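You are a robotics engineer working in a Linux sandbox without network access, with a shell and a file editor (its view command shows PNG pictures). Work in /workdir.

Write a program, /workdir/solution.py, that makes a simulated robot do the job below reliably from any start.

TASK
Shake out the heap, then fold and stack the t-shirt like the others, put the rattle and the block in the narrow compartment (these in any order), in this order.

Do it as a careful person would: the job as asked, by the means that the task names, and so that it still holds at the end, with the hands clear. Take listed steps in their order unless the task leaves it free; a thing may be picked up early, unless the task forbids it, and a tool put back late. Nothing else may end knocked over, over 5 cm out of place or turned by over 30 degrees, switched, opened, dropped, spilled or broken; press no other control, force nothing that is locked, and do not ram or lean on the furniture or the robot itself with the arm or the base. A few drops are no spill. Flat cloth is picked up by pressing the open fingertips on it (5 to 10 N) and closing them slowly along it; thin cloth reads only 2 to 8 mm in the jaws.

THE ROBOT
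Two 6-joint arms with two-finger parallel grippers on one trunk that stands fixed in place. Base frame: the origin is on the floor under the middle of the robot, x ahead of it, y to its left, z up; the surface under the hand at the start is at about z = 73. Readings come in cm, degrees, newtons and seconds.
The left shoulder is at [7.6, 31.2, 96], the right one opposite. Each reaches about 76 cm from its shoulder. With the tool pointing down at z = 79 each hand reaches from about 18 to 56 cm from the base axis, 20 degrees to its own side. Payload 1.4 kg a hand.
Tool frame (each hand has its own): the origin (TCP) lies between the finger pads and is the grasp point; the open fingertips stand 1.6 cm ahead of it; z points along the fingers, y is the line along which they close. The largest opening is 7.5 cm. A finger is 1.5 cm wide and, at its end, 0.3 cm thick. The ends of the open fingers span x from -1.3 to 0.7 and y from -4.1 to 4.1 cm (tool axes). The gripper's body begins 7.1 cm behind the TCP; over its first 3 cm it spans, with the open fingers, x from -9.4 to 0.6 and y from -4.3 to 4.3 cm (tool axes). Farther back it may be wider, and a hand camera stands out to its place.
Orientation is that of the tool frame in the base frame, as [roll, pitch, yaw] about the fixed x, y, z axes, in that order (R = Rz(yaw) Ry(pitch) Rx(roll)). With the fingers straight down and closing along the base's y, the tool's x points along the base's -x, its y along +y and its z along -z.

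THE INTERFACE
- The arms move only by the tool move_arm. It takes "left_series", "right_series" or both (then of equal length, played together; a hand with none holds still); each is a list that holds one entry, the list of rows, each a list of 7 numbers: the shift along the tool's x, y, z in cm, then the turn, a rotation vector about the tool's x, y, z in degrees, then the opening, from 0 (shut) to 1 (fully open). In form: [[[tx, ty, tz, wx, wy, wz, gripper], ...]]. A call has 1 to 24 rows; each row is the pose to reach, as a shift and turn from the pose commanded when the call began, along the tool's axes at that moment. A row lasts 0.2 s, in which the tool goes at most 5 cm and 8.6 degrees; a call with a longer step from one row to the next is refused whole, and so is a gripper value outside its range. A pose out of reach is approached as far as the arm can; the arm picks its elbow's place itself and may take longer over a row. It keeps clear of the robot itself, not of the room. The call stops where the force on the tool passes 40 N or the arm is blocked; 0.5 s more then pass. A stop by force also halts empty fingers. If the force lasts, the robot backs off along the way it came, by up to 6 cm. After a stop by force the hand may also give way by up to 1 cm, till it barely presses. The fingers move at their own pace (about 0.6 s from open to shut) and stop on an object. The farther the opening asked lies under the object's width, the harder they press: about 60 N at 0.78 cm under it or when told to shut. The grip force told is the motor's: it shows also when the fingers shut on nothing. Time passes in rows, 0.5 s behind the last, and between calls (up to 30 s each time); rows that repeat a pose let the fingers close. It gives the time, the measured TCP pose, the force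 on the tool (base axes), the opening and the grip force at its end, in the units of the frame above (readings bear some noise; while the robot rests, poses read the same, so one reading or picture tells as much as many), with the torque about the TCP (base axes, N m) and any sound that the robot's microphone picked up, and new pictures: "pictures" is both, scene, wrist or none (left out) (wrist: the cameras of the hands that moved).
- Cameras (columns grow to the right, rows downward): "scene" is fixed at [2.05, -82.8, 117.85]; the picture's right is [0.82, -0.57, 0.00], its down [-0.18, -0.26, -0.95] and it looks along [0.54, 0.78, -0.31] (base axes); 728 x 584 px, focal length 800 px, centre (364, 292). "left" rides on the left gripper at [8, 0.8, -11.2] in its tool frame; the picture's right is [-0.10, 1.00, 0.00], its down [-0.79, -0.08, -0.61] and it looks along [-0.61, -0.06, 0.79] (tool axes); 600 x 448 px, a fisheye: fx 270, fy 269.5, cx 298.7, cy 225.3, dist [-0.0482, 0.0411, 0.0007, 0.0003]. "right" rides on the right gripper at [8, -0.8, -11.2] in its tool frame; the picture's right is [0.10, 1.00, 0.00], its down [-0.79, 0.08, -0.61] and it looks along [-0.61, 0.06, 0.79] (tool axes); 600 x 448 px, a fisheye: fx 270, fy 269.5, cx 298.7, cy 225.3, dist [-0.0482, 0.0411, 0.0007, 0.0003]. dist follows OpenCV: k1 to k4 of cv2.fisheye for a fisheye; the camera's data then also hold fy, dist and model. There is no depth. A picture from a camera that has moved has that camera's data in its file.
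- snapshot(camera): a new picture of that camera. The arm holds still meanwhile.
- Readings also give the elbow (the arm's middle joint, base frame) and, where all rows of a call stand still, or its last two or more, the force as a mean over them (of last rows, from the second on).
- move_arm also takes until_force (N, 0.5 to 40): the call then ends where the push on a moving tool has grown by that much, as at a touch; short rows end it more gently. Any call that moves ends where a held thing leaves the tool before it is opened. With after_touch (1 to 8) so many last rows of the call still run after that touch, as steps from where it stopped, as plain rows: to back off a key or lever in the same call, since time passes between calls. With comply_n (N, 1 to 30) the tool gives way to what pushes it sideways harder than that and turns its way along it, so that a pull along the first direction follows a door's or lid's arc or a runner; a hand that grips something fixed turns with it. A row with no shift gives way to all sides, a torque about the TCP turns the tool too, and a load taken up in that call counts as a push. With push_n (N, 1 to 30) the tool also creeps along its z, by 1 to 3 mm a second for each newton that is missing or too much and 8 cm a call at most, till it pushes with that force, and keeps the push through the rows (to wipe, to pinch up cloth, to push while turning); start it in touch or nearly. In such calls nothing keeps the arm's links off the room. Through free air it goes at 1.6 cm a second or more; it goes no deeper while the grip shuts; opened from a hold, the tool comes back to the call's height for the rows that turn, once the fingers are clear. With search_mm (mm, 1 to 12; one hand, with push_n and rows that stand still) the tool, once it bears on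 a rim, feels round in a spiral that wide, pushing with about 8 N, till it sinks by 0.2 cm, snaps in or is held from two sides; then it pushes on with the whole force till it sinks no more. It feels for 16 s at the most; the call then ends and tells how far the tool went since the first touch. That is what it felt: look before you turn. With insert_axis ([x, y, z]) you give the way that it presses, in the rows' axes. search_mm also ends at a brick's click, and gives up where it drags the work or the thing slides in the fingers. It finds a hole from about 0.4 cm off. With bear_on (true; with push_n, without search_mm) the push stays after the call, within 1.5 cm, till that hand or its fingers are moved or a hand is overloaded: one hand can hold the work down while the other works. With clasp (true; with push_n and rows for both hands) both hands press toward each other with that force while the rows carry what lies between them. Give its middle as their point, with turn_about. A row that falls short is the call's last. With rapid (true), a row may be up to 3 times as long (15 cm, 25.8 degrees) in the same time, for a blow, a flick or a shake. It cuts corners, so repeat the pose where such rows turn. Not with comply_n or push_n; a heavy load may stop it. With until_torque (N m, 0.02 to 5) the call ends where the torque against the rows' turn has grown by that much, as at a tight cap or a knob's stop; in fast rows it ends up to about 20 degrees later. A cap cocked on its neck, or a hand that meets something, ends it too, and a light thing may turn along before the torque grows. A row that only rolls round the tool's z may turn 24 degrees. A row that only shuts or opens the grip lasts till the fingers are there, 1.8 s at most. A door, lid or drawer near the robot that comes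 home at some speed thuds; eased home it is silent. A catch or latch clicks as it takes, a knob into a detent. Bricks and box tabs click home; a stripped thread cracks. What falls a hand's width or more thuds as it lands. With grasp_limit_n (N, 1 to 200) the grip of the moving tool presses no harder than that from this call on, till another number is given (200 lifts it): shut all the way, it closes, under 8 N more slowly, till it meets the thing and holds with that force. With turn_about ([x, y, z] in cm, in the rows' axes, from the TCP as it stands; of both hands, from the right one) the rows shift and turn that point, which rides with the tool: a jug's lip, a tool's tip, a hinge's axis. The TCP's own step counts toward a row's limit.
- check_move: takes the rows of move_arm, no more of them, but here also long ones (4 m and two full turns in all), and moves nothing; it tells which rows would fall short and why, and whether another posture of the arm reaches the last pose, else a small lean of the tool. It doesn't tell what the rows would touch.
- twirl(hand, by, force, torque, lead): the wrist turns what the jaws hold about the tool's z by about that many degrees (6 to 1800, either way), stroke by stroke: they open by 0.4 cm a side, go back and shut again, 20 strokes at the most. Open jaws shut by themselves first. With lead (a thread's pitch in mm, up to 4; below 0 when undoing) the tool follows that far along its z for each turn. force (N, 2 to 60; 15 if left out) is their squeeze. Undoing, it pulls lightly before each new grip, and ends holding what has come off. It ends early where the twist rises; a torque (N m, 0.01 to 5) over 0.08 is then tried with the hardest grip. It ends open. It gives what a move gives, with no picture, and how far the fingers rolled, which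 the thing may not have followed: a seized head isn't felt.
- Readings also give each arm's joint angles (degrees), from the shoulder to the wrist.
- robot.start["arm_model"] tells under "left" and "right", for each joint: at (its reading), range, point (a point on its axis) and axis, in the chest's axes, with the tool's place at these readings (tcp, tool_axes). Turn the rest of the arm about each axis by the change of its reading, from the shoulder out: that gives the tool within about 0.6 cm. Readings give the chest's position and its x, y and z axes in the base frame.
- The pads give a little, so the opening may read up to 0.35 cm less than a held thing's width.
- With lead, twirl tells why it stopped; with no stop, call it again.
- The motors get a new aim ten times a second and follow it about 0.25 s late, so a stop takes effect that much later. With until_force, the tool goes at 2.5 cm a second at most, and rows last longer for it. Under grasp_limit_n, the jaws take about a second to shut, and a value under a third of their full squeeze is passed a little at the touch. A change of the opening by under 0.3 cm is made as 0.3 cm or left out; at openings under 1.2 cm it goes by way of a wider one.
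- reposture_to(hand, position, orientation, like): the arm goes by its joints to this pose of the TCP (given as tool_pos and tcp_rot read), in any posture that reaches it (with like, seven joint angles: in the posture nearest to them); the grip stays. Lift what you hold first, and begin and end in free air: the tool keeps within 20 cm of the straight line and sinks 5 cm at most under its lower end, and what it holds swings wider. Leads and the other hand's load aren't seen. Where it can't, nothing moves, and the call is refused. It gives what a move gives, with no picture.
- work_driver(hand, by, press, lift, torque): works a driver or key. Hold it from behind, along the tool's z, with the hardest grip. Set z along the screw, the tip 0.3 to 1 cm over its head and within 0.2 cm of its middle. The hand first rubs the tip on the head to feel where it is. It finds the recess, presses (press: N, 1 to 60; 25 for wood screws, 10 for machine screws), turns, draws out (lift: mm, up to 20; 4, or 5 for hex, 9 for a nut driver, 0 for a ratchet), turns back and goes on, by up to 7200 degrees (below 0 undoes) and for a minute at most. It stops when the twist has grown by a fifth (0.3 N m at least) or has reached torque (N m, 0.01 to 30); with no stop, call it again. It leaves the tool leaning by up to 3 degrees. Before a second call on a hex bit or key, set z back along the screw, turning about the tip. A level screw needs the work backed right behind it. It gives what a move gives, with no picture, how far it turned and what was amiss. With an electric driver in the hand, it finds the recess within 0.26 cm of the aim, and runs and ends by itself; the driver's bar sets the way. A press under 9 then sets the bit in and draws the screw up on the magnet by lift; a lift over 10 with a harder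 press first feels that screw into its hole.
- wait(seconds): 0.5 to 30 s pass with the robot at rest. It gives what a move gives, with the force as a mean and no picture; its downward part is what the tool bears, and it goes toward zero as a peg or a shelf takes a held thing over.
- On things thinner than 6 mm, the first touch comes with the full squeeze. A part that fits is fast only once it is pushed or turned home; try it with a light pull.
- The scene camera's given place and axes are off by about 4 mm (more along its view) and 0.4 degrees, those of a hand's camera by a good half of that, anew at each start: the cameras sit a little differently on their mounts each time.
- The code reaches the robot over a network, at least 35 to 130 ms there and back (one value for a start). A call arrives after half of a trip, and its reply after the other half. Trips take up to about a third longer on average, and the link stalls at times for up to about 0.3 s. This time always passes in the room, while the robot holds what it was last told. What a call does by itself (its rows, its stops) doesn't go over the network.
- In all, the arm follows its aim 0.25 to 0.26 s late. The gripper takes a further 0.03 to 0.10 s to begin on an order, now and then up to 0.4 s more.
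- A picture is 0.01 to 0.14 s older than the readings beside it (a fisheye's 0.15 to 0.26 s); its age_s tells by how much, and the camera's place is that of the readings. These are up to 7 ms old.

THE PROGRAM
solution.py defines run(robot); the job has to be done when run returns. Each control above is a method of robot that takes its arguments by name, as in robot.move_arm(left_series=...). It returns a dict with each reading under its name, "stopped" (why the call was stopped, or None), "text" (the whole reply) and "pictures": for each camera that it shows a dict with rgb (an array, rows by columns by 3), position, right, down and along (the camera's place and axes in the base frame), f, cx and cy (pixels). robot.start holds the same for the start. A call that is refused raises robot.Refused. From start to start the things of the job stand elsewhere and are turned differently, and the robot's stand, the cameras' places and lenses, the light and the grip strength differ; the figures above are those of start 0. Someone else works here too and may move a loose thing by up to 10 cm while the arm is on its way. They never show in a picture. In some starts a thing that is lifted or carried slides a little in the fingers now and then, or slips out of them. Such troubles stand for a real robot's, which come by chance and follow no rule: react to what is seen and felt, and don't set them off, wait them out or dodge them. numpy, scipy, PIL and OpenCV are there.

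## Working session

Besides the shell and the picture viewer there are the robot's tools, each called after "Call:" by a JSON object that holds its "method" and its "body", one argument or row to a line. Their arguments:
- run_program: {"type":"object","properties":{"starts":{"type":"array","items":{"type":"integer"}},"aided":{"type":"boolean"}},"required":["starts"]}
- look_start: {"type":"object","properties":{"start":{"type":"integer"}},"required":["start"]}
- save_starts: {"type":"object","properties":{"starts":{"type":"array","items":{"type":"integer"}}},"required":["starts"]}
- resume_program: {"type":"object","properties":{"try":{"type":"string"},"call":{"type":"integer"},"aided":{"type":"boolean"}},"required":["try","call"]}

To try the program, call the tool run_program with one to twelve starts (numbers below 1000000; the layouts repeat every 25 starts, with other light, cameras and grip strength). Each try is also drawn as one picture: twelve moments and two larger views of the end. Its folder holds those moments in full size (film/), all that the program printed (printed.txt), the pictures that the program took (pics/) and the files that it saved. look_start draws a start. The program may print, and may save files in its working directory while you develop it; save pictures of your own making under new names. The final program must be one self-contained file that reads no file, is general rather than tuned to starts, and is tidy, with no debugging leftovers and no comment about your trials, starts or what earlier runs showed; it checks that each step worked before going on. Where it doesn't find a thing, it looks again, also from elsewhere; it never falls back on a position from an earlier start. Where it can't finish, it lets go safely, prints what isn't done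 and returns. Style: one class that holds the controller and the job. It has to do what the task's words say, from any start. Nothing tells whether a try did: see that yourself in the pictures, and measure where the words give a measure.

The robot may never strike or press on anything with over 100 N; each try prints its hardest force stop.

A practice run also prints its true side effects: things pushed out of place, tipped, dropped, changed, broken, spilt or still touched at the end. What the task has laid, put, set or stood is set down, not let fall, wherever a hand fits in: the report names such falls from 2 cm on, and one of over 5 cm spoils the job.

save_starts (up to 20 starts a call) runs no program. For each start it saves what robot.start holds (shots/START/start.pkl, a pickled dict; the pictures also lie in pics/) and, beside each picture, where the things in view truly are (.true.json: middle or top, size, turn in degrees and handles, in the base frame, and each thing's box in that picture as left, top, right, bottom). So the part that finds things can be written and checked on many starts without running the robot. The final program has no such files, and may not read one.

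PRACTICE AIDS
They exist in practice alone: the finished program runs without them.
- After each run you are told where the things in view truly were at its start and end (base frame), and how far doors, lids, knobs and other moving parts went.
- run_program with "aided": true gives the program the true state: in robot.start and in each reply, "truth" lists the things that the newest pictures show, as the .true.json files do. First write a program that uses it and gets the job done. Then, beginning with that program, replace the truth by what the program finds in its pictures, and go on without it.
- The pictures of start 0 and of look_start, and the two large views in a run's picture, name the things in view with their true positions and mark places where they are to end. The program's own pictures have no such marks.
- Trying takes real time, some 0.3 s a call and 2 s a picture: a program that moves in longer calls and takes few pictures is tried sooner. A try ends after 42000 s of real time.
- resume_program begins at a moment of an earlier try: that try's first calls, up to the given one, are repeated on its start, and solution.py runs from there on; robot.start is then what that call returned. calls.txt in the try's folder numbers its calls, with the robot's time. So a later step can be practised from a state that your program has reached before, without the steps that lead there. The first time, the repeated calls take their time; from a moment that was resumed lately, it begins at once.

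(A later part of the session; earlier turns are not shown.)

```bash
cd /workdir/dev; cat s/p2.py
```

```text
    # ---- Seeing ----

    def camera_mount(self, hand):
        """The place and axes of a hand's camera, in tool axes."""
        picture, (tip, rot) = self.reading["pictures"][hand], self.read_pose(hand)
        return (picture["position"] - tip) @ rot, np.array([picture[key] for key in ("right", "down", "along")]) @ rot

    def camera(self, view):
        (eye, axes), (tip, rot) = self.mount[view.hand], self.pose(view.hand, view.joints)
        return tip + rot @ eye, axes @ rot.T

    def on_plane(self, view, pixels, z):
        eye, axes = self.camera(view)
        rays = to_rays(view.picture, pixels) @ axes
        return eye + rays * (z - eye[2]) / np.minimum(rays[..., 2:], -1e-3)

    def from_above(self, view, z, *masks):
        """Masks of a picture on the plan view, for things at height z."""
        eye, axes = self.camera(view)
        pixels = to_pixels(view.picture, (GRID + np.float32(z * UP - eye)) @ np.float32(axes.T))
        return [cv2.remap(mask.astype(np.float32), pixels, None, cv2.INTER_LINEAR) > 0.5 for mask in masks]

    def unhidden(self, view, pixels):
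        """The part of a picture in which neither the hand nor the robot's beam is in the way."""
        free = np.ones(pixels.shape[:2], np.uint8)
        eye, axes = self.mount[view.hand]
        free[length(pixels - [view.picture["cx"], view.picture["cy"]]) > 290] = 0
        free[296:, 100:500] = 0
        for side in (1, -1):
            finger = np.array([[x, side * (self.width(view.hand) / 2 + y), z]
                               for xs, ys, z in (((-1.2, 1.2), (-0.3, 0.7), 0.3), ((-9.3, 1.1), (-0.3, 3), -8.7))
                               for x in xs for y in ys])
            cv2.fillConvexPoly(free, cv2.convexHull(np.int32(to_pixels(view.picture, (finger - eye) @ axes.T))), 0)
        for z in (80, 83, 86):
            if z < self.camera(view)[0][2]:
                free[outside(self.on_plane(view, pixels, z), *BEAM_OUTLINE) < 1] = 0
        return free > 0

    def interpret(self, hand, picture):
        """Sort a picture's pixels by their colour against that of the table, which is grey."""
        view = SimpleNamespace(hand=hand, picture=picture, joints=self.joints(hand, measured=True))
        pixels = np.dstack(np.indices(picture["rgb"].shape[:2])[::-1])
        ground = self.on_plane(view, pixels, TABLE_Z)
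        view.seen = self.unhidden(view, pixels)
        zone = view.seen & (length(ground) < 72 if self.table is None else outside(ground, *self.table, TABLE_SIZE) < 0)
        zone = zone if zone.sum() > 500 else view.seen
        logs = np.log(cv2.GaussianBlur(picture["rgb"].astype(np.float32), (0, 0), 1.0) + 6)
        light, red, blue = logs[..., 1], logs[..., 0] - logs[..., 1], logs[..., 2] - logs[..., 1]
        green = -0.62 * red - 0.38 * blue
        lit = zone & (light > np.percentile(light[zone], 95) - 0.9) & (logs.min(2) < np.log(250))
        grey = lit & (np.abs(green - commonest(green[lit & (red - blue < 0.3)], -0.12, 0.075)) < 0.02)
        grey = grey & (red - blue < np.percentile((red - blue)[grey], 15) + 0.06) if grey.any() else zone
        view.glare = max(0, abs(np.exp(np.median(light[grey])) - 127) - 63)
        light, red, blue, green = (channel - np.median(channel[grey]) for channel in (light, red, blue, green))
        bright = view.seen & (light > -1.6)
        view.table = view.seen & (np.abs(red) < 0.06) & (np.abs(blue) < 0.06) & (np.abs(light + 0.15) < 0.5)
        view.warm = red - blue > 0.035
        clipped = logs[..., 1] > np.log(250)
        view.cloth = bright & ((green > 0.07) & (red < -0.02) & (blue < 0.1) | clipped & (red < -0.035))
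        view.blue = bright & (blue - red > 0.45) & (blue > 0.1)
        view.red = bright & (red > 0.3) & (red + blue > 0.05)
        view.reddish = bright & (red > 0.11)
        view.wood = bright & (red > 0.08) & (blue < -0.17) & ~view.red
        view.pink = bright & (red > 0.11) & (red + blue > 0.03) & (light > -0.6)
        return view

    def look(self, hands):
        """Fresh views from resting hands; the best of a few where they are badly exposed."""
        views = {hand: [] for hand in hands}
        for _ in range(3):
            self.send({hand: [self.aim[hand]] for hand in hands}, pictures="wrist")
            for hand in hands:
                views[hand].append(self.interpret(hand, self.reading["pictures"][hand]))
                self.glare[hand] += 0.3 * (views[hand][-1].glare - self.glare[hand])
            best = [min(views[hand], key=lambda view: view.glare) for hand in hands]
            if all(view.glare < 20 for view in best):
                break
        return best

    def viewpoint(self, hand, points):
        """The cost and pose of a hand's steepest and closest free view of a polygon."""
        points = perimeter(points, 32)
        picture, (eye, axes) = self.robot.start["pictures"][hand], self.mount[hand]
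        middle = (points.max(0) + points.min(0)) / 2
        heading = azimuth(middle - ROOT[hand])
        back, height, roll, spin = combinations(range(-16, 57, 8), range(20, 57, 4), range(-24, 25, 12), range(-120, 121, 15))
        eyes = middle - back[:, None] * toward(heading) + height[:, None] * UP
        rots = turn("z", heading) @ turn("xzy", roll, spin, -np.degrees(np.arctan2(back, height))) @ DOWN @ turn("y", 16)
        tips = eyes - rots @ eye
        q, _, gap = self.room(hand, tips, rots)
        blocked = (gap < 1) | (self.from_wall(tips) < 4) | (tips[:, 2] < 88) | (q[:, 2] < 42)
        x, y = (to_pixels(picture, (points - eyes[:, None]) @ rots @ axes.T) - [picture["cx"], picture["cy"]]).T
        spare = np.min([y + 220, 285 - np.hypot(x, y), np.clip(1.7 * np.abs(x) - 85, -47, 70) - y], (0, 1))
        cost = (np.maximum(20 - spare, 0) + 30 * np.abs(back) / height + 0.3 * height
                + 0.1 * np.abs(roll) + 0.04 * np.abs(spin) + 1e3 * blocked)
        return cost.min(), (tips[cost.argmin()], rots[cost.argmin()])

    def view_of(self, points, hands=HANDS):
        options = {hand: self.viewpoint(hand, points) for hand in hands}
        hand = min(hands, key=lambda hand: options[hand][0] + 0.7 * self.glare[hand])
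        self.opening[hand] = 0.0
        self.reach({hand: options[hand][1]})
        return self.look([hand])[0]

    def survey(self, sweep=0):
        """Views over all that lies before the robot; another sweep looks from other places."""
        views = []
        self.opening = dict.fromkeys(HANDS, 0.0)
        for stop in (((10, 20), (35, 25)), ((-15, 30), (-5, 25)), ((-40, 25), (-35, 5))):
            self.travel({hand: (ROOT[hand] + 23 * toward(heading - 12 * sweep) + (12 - 4 * sweep) * UP,
                                tool(heading - 12 * sweep, lean, 25 * sweep)) for hand, (heading, lean) in zip(HANDS, stop)})
            views += self.look(HANDS)
        return views

    def patches(self, view, mask, z, ground=None):
        """Outlines, at height z, of the patches that are wholly in view and lie on the given ground."""
        found = []
        for outline in outlines(mask)[:8]:
            patch = filled(mask.shape, [cv2.convexHull(outline)])
            ring = morph(patch, cv2.MORPH_DILATE, 7) & ~morph(patch, cv2.MORPH_DILATE, 3)
            inside = outline.min() > 1 and np.all(outline.max(0) < np.array(mask.shape[::-1]) - 2)
            whole = inside and len(outline) > 12 and view.seen[morph(patch, cv2.MORPH_DILATE, 2)].all()
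            if whole and (ground is None or ground[ring].mean() > 0.35):
                found.append(self.on_plane(view, outline, z))
        return [outline for outline in found if self.table is None
                or outside(outline.mean(0), *self.table, TABLE_SIZE) < 2]

    def see_rattle(self, view, ground):
        """Middle and direction of the rattle, whose ends are two blue knobs."""
        knobs = map(centroid, self.patches(view, morph(view.blue, cv2.MORPH_CLOSE, 1), MIDDLE_Z["rattle"], ground))
        knobs = [middle for middle, area in knobs if 4 < area < 60]
        pairs = [(a, b) for i, a in enumerate(knobs) for b in knobs[:i] if 5.5 < length(a - b) < 11.5]
        return next((((a + b) / 2, unit(a - b)) for a, b in pairs), None)

    def see_block(self, view, ground):
        """Middle and direction of the block: what its outline covers at both its foot and its top."""
        eye, z = self.camera(view)[0], MIDDLE_Z["block"]
        blurred = self.patches(view, morph(grown(view.red, view.reddish), cv2.MORPH_CLOSE, 3), z, view.table)
        for outline in blurred + self.patches(view, morph(view.red, cv2.MORPH_CLOSE, 3), z, ground):
            foot, top = (cv2.convexHull(np.float32(outline + (eye - outline) * rise / (eye[2] - z))[:, :2].copy())
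                         for rise in (-1.8, 1.8))
            area, square = cv2.intersectConvexConvex(foot, top)
            if 7 < area < 30:
                _, sides, angle = cv2.minAreaRect(square)
                if max(sides) < 1.7 * min(sides):
                    rays = unit(outline - eye)
                    ray = rays.max(0) + rays.min(0)
                    return eye + ray * (z - eye[2]) / ray[2], toward(angle)
        return None

    def see_toys(self, view, ground):
        found = {"rattle": self.see_rattle(view, ground), "block": self.see_block(view, ground)}
        return {name: toy for name, toy in found.items() if toy is not None}

    def landmarks(self, view):
        found = {name: toy[0] for name, toy in self.see_toys(view, view.table).items()}
        for name, mask in (("heap", view.cloth), ("pile", view.pink)):
            for middle, area in map(centroid, self.patches(view, morph(mask, cv2.MORPH_OPEN, 1), MIDDLE_Z[name])[:2]):
                if 180 < area < 520:
                    found[name] = middle
        return {name: middle for name, middle in found.items() if length(middle) < 110}

    def calibrate(self, views):
        """Find the joints' offsets that make all views agree on where the things lie."""
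        sights = []
        for view in views:
            eye, axes = self.camera(view)
            sights.append({name: (middle, axes @ unit(middle - eye)) for name, middle in self.landmarks(view).items()})
        names = sorted({name for sight in sights for name in sight})
        guesses = [np.median([sight[name][0] for sight in sights if name in sight], 0) for name in names]
        usual = np.array([0.0, 45, 75, 60, 0, 0])
        spread = np.r_[[0.5, 0.7, 0.9, 2.7, 1.2, 2.0, 0.35, 0.3, 0.25] * 2, [20] * 2 * len(names)]

        def misfit(scaled):
            x = scaled * spread
            for hand, errors in zip(HANDS, (x[:9], x[9:18])):
                self.joint_error[hand] = errors[:6]
                self.root[hand] = ROOT[hand] + errors[6:] + forward(usual)[0] - forward(usual + errors[:6] + sag(usual))[0]
            places = {name: guess + np.r_[shift, 0] for name, guess, shift in zip(names, guesses, x[18:].reshape(-1, 2))}
            misses = [scaled]
            for view, sight in zip(views, sights):
                eye, axes = self.camera(view)
                for name, (_, ray) in sight.items():
                    miss = np.degrees(axes @ unit(places[name] - eye) - ray) / (0.25 if name in TOYS else 0.5)
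                    misses.append(miss / (1 + miss @ miss / 9) ** 0.4)
            return np.concatenate(misses)

        misfit(least_squares(misfit, np.zeros(len(spread)), ftol=1e-4, max_nfev=40).x)
        return dict(zip(names, guesses))

    def see_table(self, views, around):
        """Middle of the table and the direction of the wall behind it."""
        top = seen = 0
        for view in views:
            masks = self.from_above(view, TABLE_Z, view.table & ~view.warm | view.cloth | view.blue, view.seen)
            top, seen = top + masks[0], seen + masks[1]
        evidence = (2 * top - seen) / np.maximum(seen, 1.5)
        rough = azimuth(fit_rectangle(evidence, TABLE_SIZE, around, range(-84, 85, 4))[1])
        return fit_rectangle(evidence, TABLE_SIZE, around, rough + np.arange(-3, 3.1, 0.5))

    def see_tray(self, views):
        """Middle of the tray and the direction of its narrow compartment, or None."""
        evidence = wood = pile = 0
        for view in views:
            body = morph(view.wood | view.pink | view.red, cv2.MORPH_OPEN, 1)
            foot, bare_foot = self.from_above(view, TABLE_Z, body, view.table)
            top, bare_top, wooden, soft = self.from_above(view, RIM_Z, body, view.table, view.wood, view.pink | view.cloth)
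            evidence = evidence + 1.0 * (foot & top) - 1.0 * (bare_foot | bare_top)
            wood, pile = wood | wooden, pile | soft
        solid = morph((evidence > 0) & (outside(GRID, *self.table, TABLE_SIZE) < -0.5), cv2.MORPH_CLOSE, 3)
        body = filled(solid.shape, [cv2.convexHull(outline) for outline in outlines(solid)[:1]])
        wood, pile = GRID[body & (wood > 0)], GRID[body & (pile > 0)]
        if min(len(wood), len(pile)) < 40 * CELLS_PER_CM ** 2:
            return None
        evidence = np.where(body & (evidence >= 0), 1.0, -1.0 * (evidence < 0) * ~morph(body, cv2.MORPH_ERODE, 8))
        rough = azimuth(wood.mean(0) - pile.mean(0))
        rough = azimuth(fit_rectangle(evidence, TRAY_SIZE, GRID[body].mean(0), rough + np.arange(-60, 61, 5))[1])
        return fit_rectangle(evidence, TRAY_SIZE, GRID[body].mean(0), rough + np.arange(-4, 4.1, 0.5))

    def see_cloth(self, area, z, hands=HANDS):
        """The points of the plan view that the shirt covers, taking its edges to lie at height z."""
        for _ in range(3):
            view = self.view_of(area, hands)
            mask, seen = self.from_above(view, z, view.cloth, view.seen)
            parts = outlines(morph(mask & (outside(GRID, *self.table, TABLE_SIZE) < 2), cv2.MORPH_OPEN, 1))
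            mask = filled(mask.shape, [part for part in parts if cv2.contourArea(part) > 0.15 * cv2.contourArea(parts[0])])
            found = mask.sum() > 120 * CELLS_PER_CM ** 2
            if found and seen[morph(mask, cv2.MORPH_DILATE, 1)].all():
                break
            area = 1.25 * (area - area.mean(0)) + at((GRID[mask] if found else area).mean(0), z)
        if not found:
            raise RuntimeError("the shirt is not in view")
        return GRID[mask].astype(float)

    def see_pile(self, view):
        """Middle and direction of the pile's top shirt, or of its place in the tray where glare hides it."""
        expected = self.pile()
        pink, seen = self.from_above(view, PILE_Z, view.pink, view.seen)
        evidence = (2.0 * pink - seen) * (outside(GRID, *expected, PILE_SIZE) < 6)
        if np.count_nonzero(evidence > 0) < 265 * CELLS_PER_CM ** 2:
            return expected
        body = fit_rectangle(evidence, PILE_SIZE - 1, expected[0], azimuth(expected[1]) + np.arange(-8, 9, 1))
        return spot(body, 0, 0.4), body[1]

    def note_toys(self, views):
        """Remember where the toys lie on the table, each from the steepest view of it."""
        sights = [(length(toy[0] - self.camera(view)[0]), name, toy)
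                  for view in views for name, toy in self.see_toys(view, view.table).items()]
        self.toys.update({name: toy for _, name, toy in sorted(sights, key=lambda sight: -sight[0])})

    def take_stock(self):
        """Calibrate the arms and find the table, the heap, the tray and the toys."""
        views = []
        for sweep in (0, 1, -1):
            views += self.survey(sweep)
            things = self.calibrate(views)
            if "heap" in things:
                self.table = self.see_table(views, things["heap"])
                self.tray = self.see_tray(views)
                self.note_toys(views)
            if self.tray is not None and len(self.toys) == len(TOYS):
                break
        if self.tray is None:
            raise RuntimeError("the heap or the tray was not found")
        close = self.view_of(at(corners(*self.tray, TRAY_SIZE + 6), RIM_Z), ["right"])
        views += [close] + [self.view_of(ring(things["heap"], 16), [hand]) for hand in HANDS[::-1]]
        self.heap = self.calibrate(views).get("heap", things["heap"])
        self.table = self.see_table(views, self.heap)
        self.home = self.tray = self.see_tray([close]) or self.see_tray(views) or self.tray
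        self.note_toys(views)
```

```bash
cd /workdir/dev; sed -n 1,380p s/p3.py
```

```text
    # ---- Planning ----

    @staticmethod
    def spare_reach(hand, points, closing=None, limit=74.0):
        """How much farther or nearer points could lie: for carrying, or for a pinch that closes along a direction."""
        out = at(points - ROOT[hand], 0)
        if closing is not None:
            limit = 52 + 15.5 * np.minimum(np.abs((unit(out) * left_of(closing)).sum(-1)) + 0.2, 1)
        return np.min([limit - length(out), length(out) - 19, outside(points, *BEAM_OUTLINE) - 7], 0)

    def plan_tray(self, bundle):
        """Where the tray has to stand for both hands to reach its pile, and how strained that is."""
        shifts = np.stack(combinations(np.arange(-24, 45, 1.5), np.arange(-24, 49, 1.5), [0]), 1)
        tray = self.tray[0] + shifts, toward(max(azimuth(self.tray[1]), min(azimuth(bundle[1]) - 45, -10)))
        rim = corners(*tray, TRAY_SIZE)
        margins = [self.spare_reach(hand, spot(tray, -6.2 * SIDE[hand], PILE_IN_TRAY + ahead), limit=limit)
                   for hand in HANDS for ahead, limit in ((11.5, 74.5), (-5, 72))]
        margins += [58 - length(spot(tray, TOY_IN_COMPARTMENT["rattle"], COMPARTMENT_IN_TRAY) - ROOT["right"]),
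                    outside(spot(tray, 0, PILE_IN_TRAY), *BEAM_OUTLINE) - 14,
                    5 - outside(rim, *self.table, TABLE_SIZE).max(0), self.from_wall(rim).min(0),
                    outside(rim, *bundle, PILE_SIZE).min(0) - 2.5,
                    outside(corners(*bundle, PILE_SIZE)[:, None], *tray, TRAY_SIZE).min(0) - 2.5]
        cost = strain(margins) + 0.01 * length(shifts)
        return cost.min(), (tray[0][cost.argmin()], tray[1])

    def plan_shirt(self):
        """Where to lay the shirt: the middle of its hem and the direction of its collar."""
        right, ahead, angle = combinations(np.arange(-36, 25, 1.5), np.arange(-8, 7, 1.0), range(110, 261, 5))
        along = toward(angle)
        shirt = spot(self.table, right, ahead, 0) - 19 * along, along
        edge = spot(shirt, *SHIRT.T[..., None])
        margins = [1.5 - outside(edge, *self.table, TABLE_SIZE).max(0), self.from_wall(edge).min(0) - 2.5,
                   self.from_wall(spot(shirt, 0, -4)) - 2,
                   -outside(spot(shirt, 0, 39), *self.table, TABLE_SIZE),
                   outside(edge, *BEAM_OUTLINE).min(0) - 3,
                   self.spare_reach("left", spot(shirt, 3, 6), limit=70),
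                   self.spare_reach("right", spot(shirt, 16, 30), limit=71),
                   (220 - angle + azimuth(spot(shirt, -6, 18) - ROOT["right"])) / 4]
        for hand in HANDS:
            side = SIDE[hand]
            cuff = 23 * side - 1.6
            margins += [self.spare_reach(hand, spot(shirt, cuff, -1), limit=78),
                        self.from_wall(spot(shirt, cuff, -1)),
                        self.spare_reach(hand, spot(shirt, cuff, 25), limit=70),
                        self.spare_reach(hand, spot(shirt, 6 * side, 3.3), limit=70.5)]
            margins += [self.spare_reach(hand, spot(shirt, 6 * side + x, y), along) for x, y in ((0, 18), (-2, 36))]
            margins += [np.max([self.spare_reach(either, spot(shirt, x * side, y), left_of(along)) for either in HANDS], 0)
                        for x, y in ((21, 27), (14, 4.5))]
        moving_tray = np.minimum(strain([outside(edge, *self.tray, TRAY_SIZE).min(0) - 4]), 1)
        cost = strain(margins) + moving_tray + 0.004 * np.abs(angle - 180)
        best = np.argsort(cost)[:60]
        cost = cost[best] + [self.plan_tray((shirt[0][i] + 9.5 * along[i], along[i]))[0] for i in best]
        return shirt[0][best[cost.argmin()]], along[best[cost.argmin()]]

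    def plan_aside(self, shirt):
        """The nearest place along the table at which the tray leaves the fingers room around the shirt."""
        tray = self.tray[0] - np.outer([0, *range(5, 26)], left_of(self.table[1])), self.tray[1]
        gap = outside(spot(shirt, *SHIRT.T[..., None]), *tray, TRAY_SIZE).min(0)
        enough = (gap > 8) | (gap[0] > 5) | (outside(tray[0], *self.table, TABLE_SIZE) > -14) | (gap == gap[-1])
        return tray[0][enough.argmax()], tray[1]

    # ---- The shirt ----

    def lower(self, goals):
        """Come down on the table from above, till the fingertips press with a few newtons."""
        rows = {}
        for hand, (tip, _) in goals.items():
            out = at(tip - ROOT[hand], 0)
            beyond = min(2.7, 0.047 * length(out)) * (UP + 0.6 * unit(out))
            tips = at(tip, TABLE_Z + 0.2) + np.r_[np.outer([4, 1.8, 0.9, 0.4, 0], UP), -np.outer([0.25, 0.7, 1], beyond)]
            readings = self.room(hand, tips, np.array([self.pose(hand)[1]] * len(tips)))[0]
            rows[hand] = [(ROOT[hand] + tip, rot) for tip, rot in map(forward, readings)]
        self.send(rows)
        for hand in goals:
            if self.reading[hand + "_force"][2] > 22:
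                self.send({hand: [rows[hand][-3]]})

    def pinch_poses(self, grips, opening, lean):
        """Poses for grips, and their cost. A grip is (point, way inward, closing azimuth, slack).

        With a way of unit length the inner fingertip comes down on the point; with a short one the jaws' middle does.
        """
        outward = {hand: -grip[1] * opening * JAWS / 2 for hand, grip in grips.items()}
        rots, cost = self.choose({hand: self.level(at(point, TABLE_Z + 0.2), closing, slack, lean, outward[hand])
                                  for hand, (point, _, closing, slack) in grips.items()})
        return {hand: (grips[hand][0] + rot[:, 1] * (rot[:, 1] @ outward[hand]), rot) for hand, rot in rots.items()}, cost

    def pinch(self, grips, opening, lean, least=0.14):
        """Pinch cloth, and again farther in where the jaws hold less than they should. Returns the hands' poses."""
        goals, cost = self.pinch_poses(grips, opening, lean)
        if cost > NO_ROOM:
            raise RuntimeError("the shirt is out of reach")
        self.opening.update(dict.fromkeys(grips, opening))
        self.reach({hand: (at(tip, TABLE_Z + 7.5), rot) for hand, (tip, rot) in goals.items()})
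        empty = list(grips)
        for again in range(3):
            if again:
                self.opening.update(dict.fromkeys(empty, opening))
                goals.update({hand: (goals[hand][0] + 0.8 * unit(grips[hand][1]), goals[hand][1]) for hand in empty})
                self.trace([{hand: (at(goals[hand][0], TABLE_Z + 5), goals[hand][1]) for hand in empty}])
            self.lower({hand: goals[hand] for hand in empty})
            self.jaws(empty, 0.0)
            empty = [hand for hand in grips if self.width(hand) < least - 0.03 * again]
            if not empty:
                return {hand: (at(tip, TABLE_Z + 0.5), rot) for hand, (tip, rot) in goals.items()}
        raise RuntimeError("the cloth could not be pinched")

    def shake(self, hands, swing):
        self.send({hand: [(self.aim[hand][0] + k * swing, self.aim[hand][1]) for k in (1, -1, 1, -1, 0)]
                   for hand in hands}, rapid=True)

    def release(self, ways, opening):
        """Open the jaws and draw each hand out of the cloth, along its way as far as it can, and then up."""
        self.jaws(ways, opening)
        try:
            self.trace([{hand: (self.pose(hand)[0] + way + unit(way) * more + rise * UP, self.pose(hand)[1])
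                         for hand, way in ways.items()} for more, rise in ((0, 0.8), (2, 3.5), (2, 10))], 3)
        except RuntimeError:
            self.shift(ways, 10 * UP - sum(ways.values()) / len(ways))
        self.shake_off(ways)

    def shake_off(self, hands):
        """Make sure that no cloth clings to the raised fingers."""
        for _ in range(4):
            self.jaws(hands, 0.0)
            hands = [hand for hand in hands if self.width(hand) > 0.05]
            if not hands:
                return
            self.jaws(hands, 0.75)
            self.shake(hands, 6 * UP)
        raise RuntimeError("the cloth clings to a finger")

    def turn_over(self, held, targets, height, tilt):
        """Carry pinched cloth in an arc to its targets, or else back. Returns the direction in which it went."""
        way = unit(at(sum(targets[hand] - held[hand][0] for hand in held), 0))
        try:
            self.trace([{hand: (tip + (targets[hand] - tip) * (1 - np.cos(t)) / 2 + height * np.sin(t) * UP,
                                about(left_of(way) * tilt * t / np.pi) @ rot) for hand, (tip, rot) in held.items()}
                        for t in np.linspace(0, np.pi, 9)[1:]], 2.8)
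        except RuntimeError:
            if max(length(self.measured(hand) - targets[hand]) for hand in held) > 3:
                self.trace([{hand: (tip + rise * UP, rot) for hand, (tip, rot) in held.items()} for rise in (4, 1)], 2.8)
                raise
        return way

    def pass_over(self, grip, pull):
        """With the right hand, draw a piece of the shirt toward the left one, which can't reach it."""
        tip, rot = self.pinch({"right": grip}, 0.45, 10)["right"]
        self.trace([{"right": (tip + pull * t + 1.2 * UP, rot)} for t in (0.2, 1)], 2.5)
        self.release({"right": 1.5 * unit(pull)}, 0.4)

    def heap_grips(self):
        """Grips on the two tips that stick out farthest from the heap toward either hand."""
        cloth = self.see_cloth(ring(at(self.heap, 75), 16), 74, ["right"])
        angles = np.arange(-60, 61, 2)
        ways = toward(azimuth(self.table[1]) + 108 + angles)
        way = ways[np.argmax(np.ptp(cloth @ ways.T, axis=0) - (angles / 35) ** 2)]
        left, right = farthest(cloth, way), farthest(cloth, -way)
        way = unit(left - right)
        cuff = cloth[length(cloth - left - 1.7 * left_of(way)) < 3].mean(0) - 0.5 * way
        inward = -toward(azimuth(way) + 22)
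        return {"left": (cuff, inward, azimuth(inward), 90),
                "right": (right + 1.85 * way - 0.45 * left_of(way), 0.1 * way, azimuth(way) + 80, 45)}

    def pick_heap(self):
        """Take the heap by both sleeves, after passing the left one over if the left hand can't reach it."""
        for _ in range(3):
            grips = self.heap_grips()
            cuff, inward, _, _ = grips["left"]
            if length(cuff - ROOT["left"]) < 65:
                break
            pull = unit(unit(at(ROOT["left"] - cuff, 0)) - 0.5 * inward) * (length(cuff - ROOT["left"]) - 59)
            self.pass_over(grips["left"], pull)
            self.heap = self.heap + pull / 2
        held = self.pinch(grips, 0.55, 15, 0.17)
        self.heap = None
        return held

    def pick_sleeves(self, shirt):
        """Take a badly laid shirt by its outermost ends, to shake it out once more."""
        cloth, grips = self.see_shirt(shirt), {}
        for hand in HANDS:
            out = spot((0, shirt[1]), 0.97 * SIDE[hand], 0.26, 0)
            grips[hand] = cloth[length(cloth - farthest(cloth, out)) < 3.7].mean(0), -out, azimuth(out), 90
        return self.pinch(grips, 0.55, 15)

    def shake_out(self, held, shirt):
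        """Hold the shirt up by its sleeves, shake it, and lay it down from the hem to the shoulders."""
        span, middle = held["left"][0] - held["right"][0], (held["left"][0] + held["right"][0]) / 2
        across = -left_of(shirt[1])
        swivel = wrap(azimuth(across) - azimuth(span))
        rots = {hand: tool(azimuth(rot[:, 1]) - 98 + swivel, 10) for hand, (_, rot) in held.items()}

        def station(half, ahead, z, *more):
            tips = {hand: self.within_reach(hand, spot(shirt, half * SIDE[hand] - 1.6, ahead, z)) for hand in HANDS}
            best, _ = self.choose({hand: self.bent(hand, [tips[hand] + shift for shift in (0, *more)], rots[hand], across)
                                   for hand in HANDS})
            return {hand: (tips[hand], best[hand]) for hand in HANDS}

        rise = [{hand: (at(middle + (spot(shirt, 0, 21) - middle) * t, z)
                        + SIDE[hand] * max(half, length(span) / 2) * toward(azimuth(span) + swivel * t),
                        turn("z", swivel * t) @ held[hand][1]) for hand in HANDS}
                for t, z, half in ((0, 84, 0), (0.3, 97, 13.5), (0.7, 105, 16))]
        self.trace(rise + [station(max(19, length(span) / 2), 21, 109), station(23, 21, 109, 4 * shirt[1], -4 * shirt[1])])
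        half = length(self.measured("left") - self.measured("right")) / 2
        self.shake(HANDS, 4 * shirt[1])
        self.trace([station(half, *place) for place in ((-3, 103.5), (-2.3, 99), (1.5, 90.7), (15.5, 77), (24.5, 74))], 3.5)
        if min(map(self.width, HANDS)) < 0.05:
            raise RuntimeError("a sleeve slipped out of the fingers")
        self.release({hand: 0.3 * SIDE[hand] * across for hand in HANDS}, 0.5)

    def see_shirt(self, shirt, z=73.5):
        return self.see_cloth(spot(shirt, *SHIRT.T), z)

    @staticmethod
    def align(cloth, shirt, body):
        """The shirt's frame, corrected by its hem and by the first cm of its sides."""
        for _ in range(2):
            x, y = within(shirt, cloth)
            hem = np.percentile(y[np.abs(x - np.median(x)) < 8], 0.7)
            levels = [level for level in range(3, body) if np.any(np.abs(y - hem - level) < 0.5)]
            middles = [np.percentile(x[np.abs(y - hem - level) < 0.5], [0, 100]).mean() for level in levels]
            slope = np.clip(np.polyfit(levels, middles, 1)[0], -0.12, 0.12)
            offset = np.median(middles - slope * np.array(levels))
            shirt = spot(shirt, offset, hem, 0), unit(shirt[1] - left_of(shirt[1]) * slope)
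        return shirt

    def brush(self, shirt, strokes, deeper):
        """Hold the shirt down near its hem with the left hand, and sweep its flaps open with the right, just above it."""
        yaw, lean = combinations(range(-120, 121, 10), range(18, 47, 4))
        cost = 0.3 * np.abs(yaw) + np.abs(lean - 42)
        points = {"left": spot(shirt, 3, 5.5, TABLE_Z + 0.2), "right": spot(shirt, *strokes[0].start, strokes[0].z)}
        rots, _ = self.choose({hand: ([point, point + 6 * UP], tool(azimuth(shirt[1]) + 100 * SIDE[hand] + yaw, lean), cost)
                               for hand, point in points.items()})
        self.opening = dict.fromkeys(HANDS, 0.0)
        self.reach({hand: (points[hand] + 6 * UP, rots[hand]) for hand in HANDS})
        self.lower({"left": (points["left"], rots["left"])})
        with suppress(RuntimeError):
            for stroke in strokes:
                stations = [{"right": (spot(shirt, *place, stroke.z - deeper + rise), rots["right"])}
                            for place, rises in ((stroke.start, (5, 0.8, 0)), (stroke.end, (0, 6))) for rise in rises]
                self.trace(stations[:2], 3.5)
                self.trace(stations[2:], 2.5)
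        self.trace([{"right": (spot(shirt, *place, TABLE_Z + 8), rots["right"])} for place in (strokes[-1].end, (-8, 27))])
        self.shift(["left"], 9 * UP)

    def covers(self, cloth, shirt, places, slack=0.5):
        """Whether there is cloth at these places of the shirt's frame, as far as they lie on the table."""
        points = spot(shirt, *np.transpose(places))
        return all(length(cloth - point).min() < slack for point in points[outside(points, *self.table, TABLE_SIZE) < -1])

    def smooth(self, shirt):
        """Stroke the laid shirt toward its collar and its sleeves till it lies open. Returns its frame."""
        cloth, strokes = self.see_shirt(shirt), STROKES[:3]
        if not self.covers(cloth, shirt, [(8, 8), (-8, 8), (8, 18), (-8, 18)]):
            raise RuntimeError("the shirt did not fall open")
        shirt = self.align(cloth, shirt, 15)
        for deeper, slack in ((0, 0.5), (0.15, 2), (0.25, 3.5)):
            self.brush(shirt, strokes, deeper)
            cloth = self.see_shirt(shirt)
            shirt = self.align(cloth, shirt, 19)
            if not self.covers(cloth, shirt, [(11, 3), (-11, 3), (11, 16), (-11, 16)]):
                break
            strokes = [stroke for stroke in STROKES if not self.covers(cloth, shirt, stroke.opens, slack)]
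            if not strokes:
                return shirt
        raise RuntimeError("the shirt does not lie open")

    def spread(self, shirt):
        """Shake the shirt out and lay it flat. Returns its frame."""
        self.shake_out(self.pick_sleeves(shirt) if self.heap is None else self.pick_heap(), shirt)
        return self.smooth(shirt)

    def fold_edge(self, point, inward, target, opening, height):
        """Fold an edge of the shirt over, with the hand that gets at it best."""
        grip = point, inward, azimuth(inward), 30
        hand = min(HANDS, key=lambda hand: self.pinch_poses({hand: grip}, opening, 10)[1] + abs(length(target - ROOT[hand]) - 40))
        way = self.turn_over(self.pinch({hand: grip}, opening, 10), {hand: target}, height, 48)
        self.release({hand: way * (1 + height / 6)}, 0.3)

    @staticmethod
    def face_collar(cloth, shirt):
        """The shirt's frame, turned toward the notch of its collar if the outline shows that."""
        x, y = within(shirt, cloth)
        places, span = np.arange(-4, 4.1, 0.25), np.arange(-6, 6.1, 0.25)
        top = np.array([[np.max(y[np.abs(x - place - step) < 0.2], initial=0) for step in span] for place in places])
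        (slopes, _), misfit = np.polyfit(span, (top - np.interp(np.abs(span), *COLLAR_OUTLINE.T)).T, 1, full=True)[:2]
        best = misfit.argmin()
        offset = places[best] if misfit[best] < 0.08 * len(span) and abs(slopes[best]) < 0.25 else -1
        return shirt[0], unit(36 * shirt[1] - offset * left_of(shirt[1]))

    def fold_sleeve(self, shirt, cloth, side):
        """Carry a sleeve across the chest, which folds that side of the shirt in."""
        out = spot((0, shirt[1]), 0.97 * side, -0.26, 0)
        chest = (np.abs(within(shirt, cloth)[1] - 27) < 2) & (outside(cloth, *self.table, TABLE_SIZE) < -1.5)
        point = farthest(cloth[chest], out, 2) - 2.6 * out
        x, y = within(shirt, point)
        crease, slant, z = (9.05, 1.5, 75.8) if side > 0 else (-8.85, 2.3, 75.2)
        self.fold_edge(point, -out, spot(shirt, 2 * crease - x, y + slant, z), 0.5, 0.7 * (abs(x) - 8))

    def fold_hem(self, strip, cloth, side):
        """Fold in a corner of the hem that has not come over with the sleeve."""
        x, y = within(strip, cloth)
        level, out = max(4.5, y[(y < 13) & (side * x > 8.3)].mean()), -side * left_of(strip[1])
        point = farthest(cloth[np.abs(y - level) < 0.7], out) - 3.2 * out
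        travel = np.interp(np.max(side * x[y < 13]), [10.5, 11.7, 13.5], [4.4, 6, 6.8])
        self.fold_edge(point, -out, at(point - travel * out, 74.6), 0.7, 3.5)

    def fold_sides(self, shirt):
        """Fold in the sleeves, then the sides near the hem, till a straight strip is left. Returns its points."""
        for step in range(8):
            cloth = self.see_shirt(shirt, 73.8)
            x, y = within(shirt, cloth)
            if np.ptp(y) < 31 or abs(y.min()) > 6:
                raise RuntimeError("the shirt is crumpled")
            chest = x[np.abs(y - 26) < 3]
            sleeves = [side for side in (-1, 1) if np.max(side * chest) > 14]
            widths = {side: np.percentile(side * (x[y < y.min() + 13] - chest.mean()), 99.7) for side in (1, -1)}
            wider, slack = max(widths, key=widths.get), 0.5 * max(0, step - 4)
            if sleeves:
                self.fold_sleeve(self.face_collar(cloth, shirt), cloth, sleeves[0])
            elif widths[wider] - slack > (9.8 if sum(widths.values()) > 19.2 else 11):
                self.fold_hem((spot(shirt, chest.mean(), y.min()), shirt[1]), cloth, wider)
            else:
                return cloth
        raise RuntimeError("the shirt's sides stick out")

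    @staticmethod
    def axis(cloth, along):
        """The frame at the rear end of an oblong of cloth, and its length."""
        for _ in range(2):
            y = cloth @ along
            rear, front = cloth[y < y.min() + 7.5].mean(0), cloth[y > y.max() - 7.5].mean(0)
            along = unit(front - rear)
        y = (cloth - rear) @ along
        return (rear + along * y.min(), along), np.ptp(y)

    @staticmethod
    def end_grips(cloth, frame, inset, margin, toe):
        """Grips on both corners at the rear end of an oblong, turned in toward its middle by the angle toe."""
        x, y = within(frame, cloth)
        grips = {}
        for hand, side in zip(HANDS, np.percentile(x[np.abs(y - 6.5) < 0.5], [0, 100]) + [margin, -margin]):
            closing = azimuth(frame[1]) - toe * SIDE[hand]
            grips[hand] = spot(frame, side, y[np.abs(x - side) < 0.5].min() + inset), toward(closing), closing, 30
        return grips

    def fold(self, shirt):
        """Fold the sides in and lay the shoulders over onto the hem, so that the collar shows. Returns the bundle's frame."""
        for again in range(3):
            cloth = self.fold_sides(shirt)
            top, size = self.axis(cloth, -shirt[1])
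            grips = self.end_grips(cloth, top, 3.8, 2.2, 20)
            if again == 2 or self.pinch_poses({"left": grips["left"]}, 0.65, 33)[1] < NO_ROOM / 2:
                break
            pull = unit(at(ROOT["left"] - grips["left"][0], 0))
            self.pass_over((grips["left"][0], -pull, azimuth(pull), 90), 4 * pull)
        held = self.pinch(grips, 0.65, 33, 0.19)
        x, y = within(top, np.array([held[hand][0] for hand in HANDS]))
        targets = spot(top, 1.02 * x + 0.7, 15.2 + size / 2 - np.maximum(y - y.min() - 1.5, 0), 76.2)
        way = self.turn_over(held, dict(zip(HANDS, targets)), 11, 0)
        self.release(dict.fromkeys(HANDS, 3.3 * way + 0.3 * UP), 0.4)
        return spot(top, 0, size - PILE_SIZE[0] / 2), top[1]

    def see_bundle(self, bundle, z):
        return self.see_cloth(at(corners(*bundle, PILE_SIZE + 6), z), z)

    def stack(self, bundle, pile):
        """Lift the bundle by the corners of its fold and lay it on the pile, collar first."""
        cloth = self.see_bundle(bundle, 74.5)
        fold, size = self.axis(cloth, bundle[1])
        if abs(size - PILE_SIZE[0]) > 6 or outside(cloth, *self.tray, TRAY_SIZE).min() < -2:
            raise RuntimeError("no folded shirt lies beside the tray")
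        held = self.pinch(self.end_grips(cloth, fold, 4.4, 2.5, 0), 0.9, 33, 0.19)
        hang, across = 15.5, left_of(pile[1])
        sides = {hand: within(fold, self.measured(hand))[0] for hand in HANDS}
        swivel = wrap(azimuth(pile[1]) - azimuth(fold[1]))
        lift = [{hand: (tip + fold[1] * hang * ahead + rise * UP, rot) for hand, (tip, rot) in held.items()}
                for ahead, rise in ((0.07, 0.42 * hang), (0.34, 0.82 * hang), (0.8, hang), (0.5, hang + 9.5))]
        lay = [{hand: self.within_reach(hand, spot(pile, sides[hand] - 0.2, 10.35 - hang * np.cos(t) + np.sin(t) ** 2,
```

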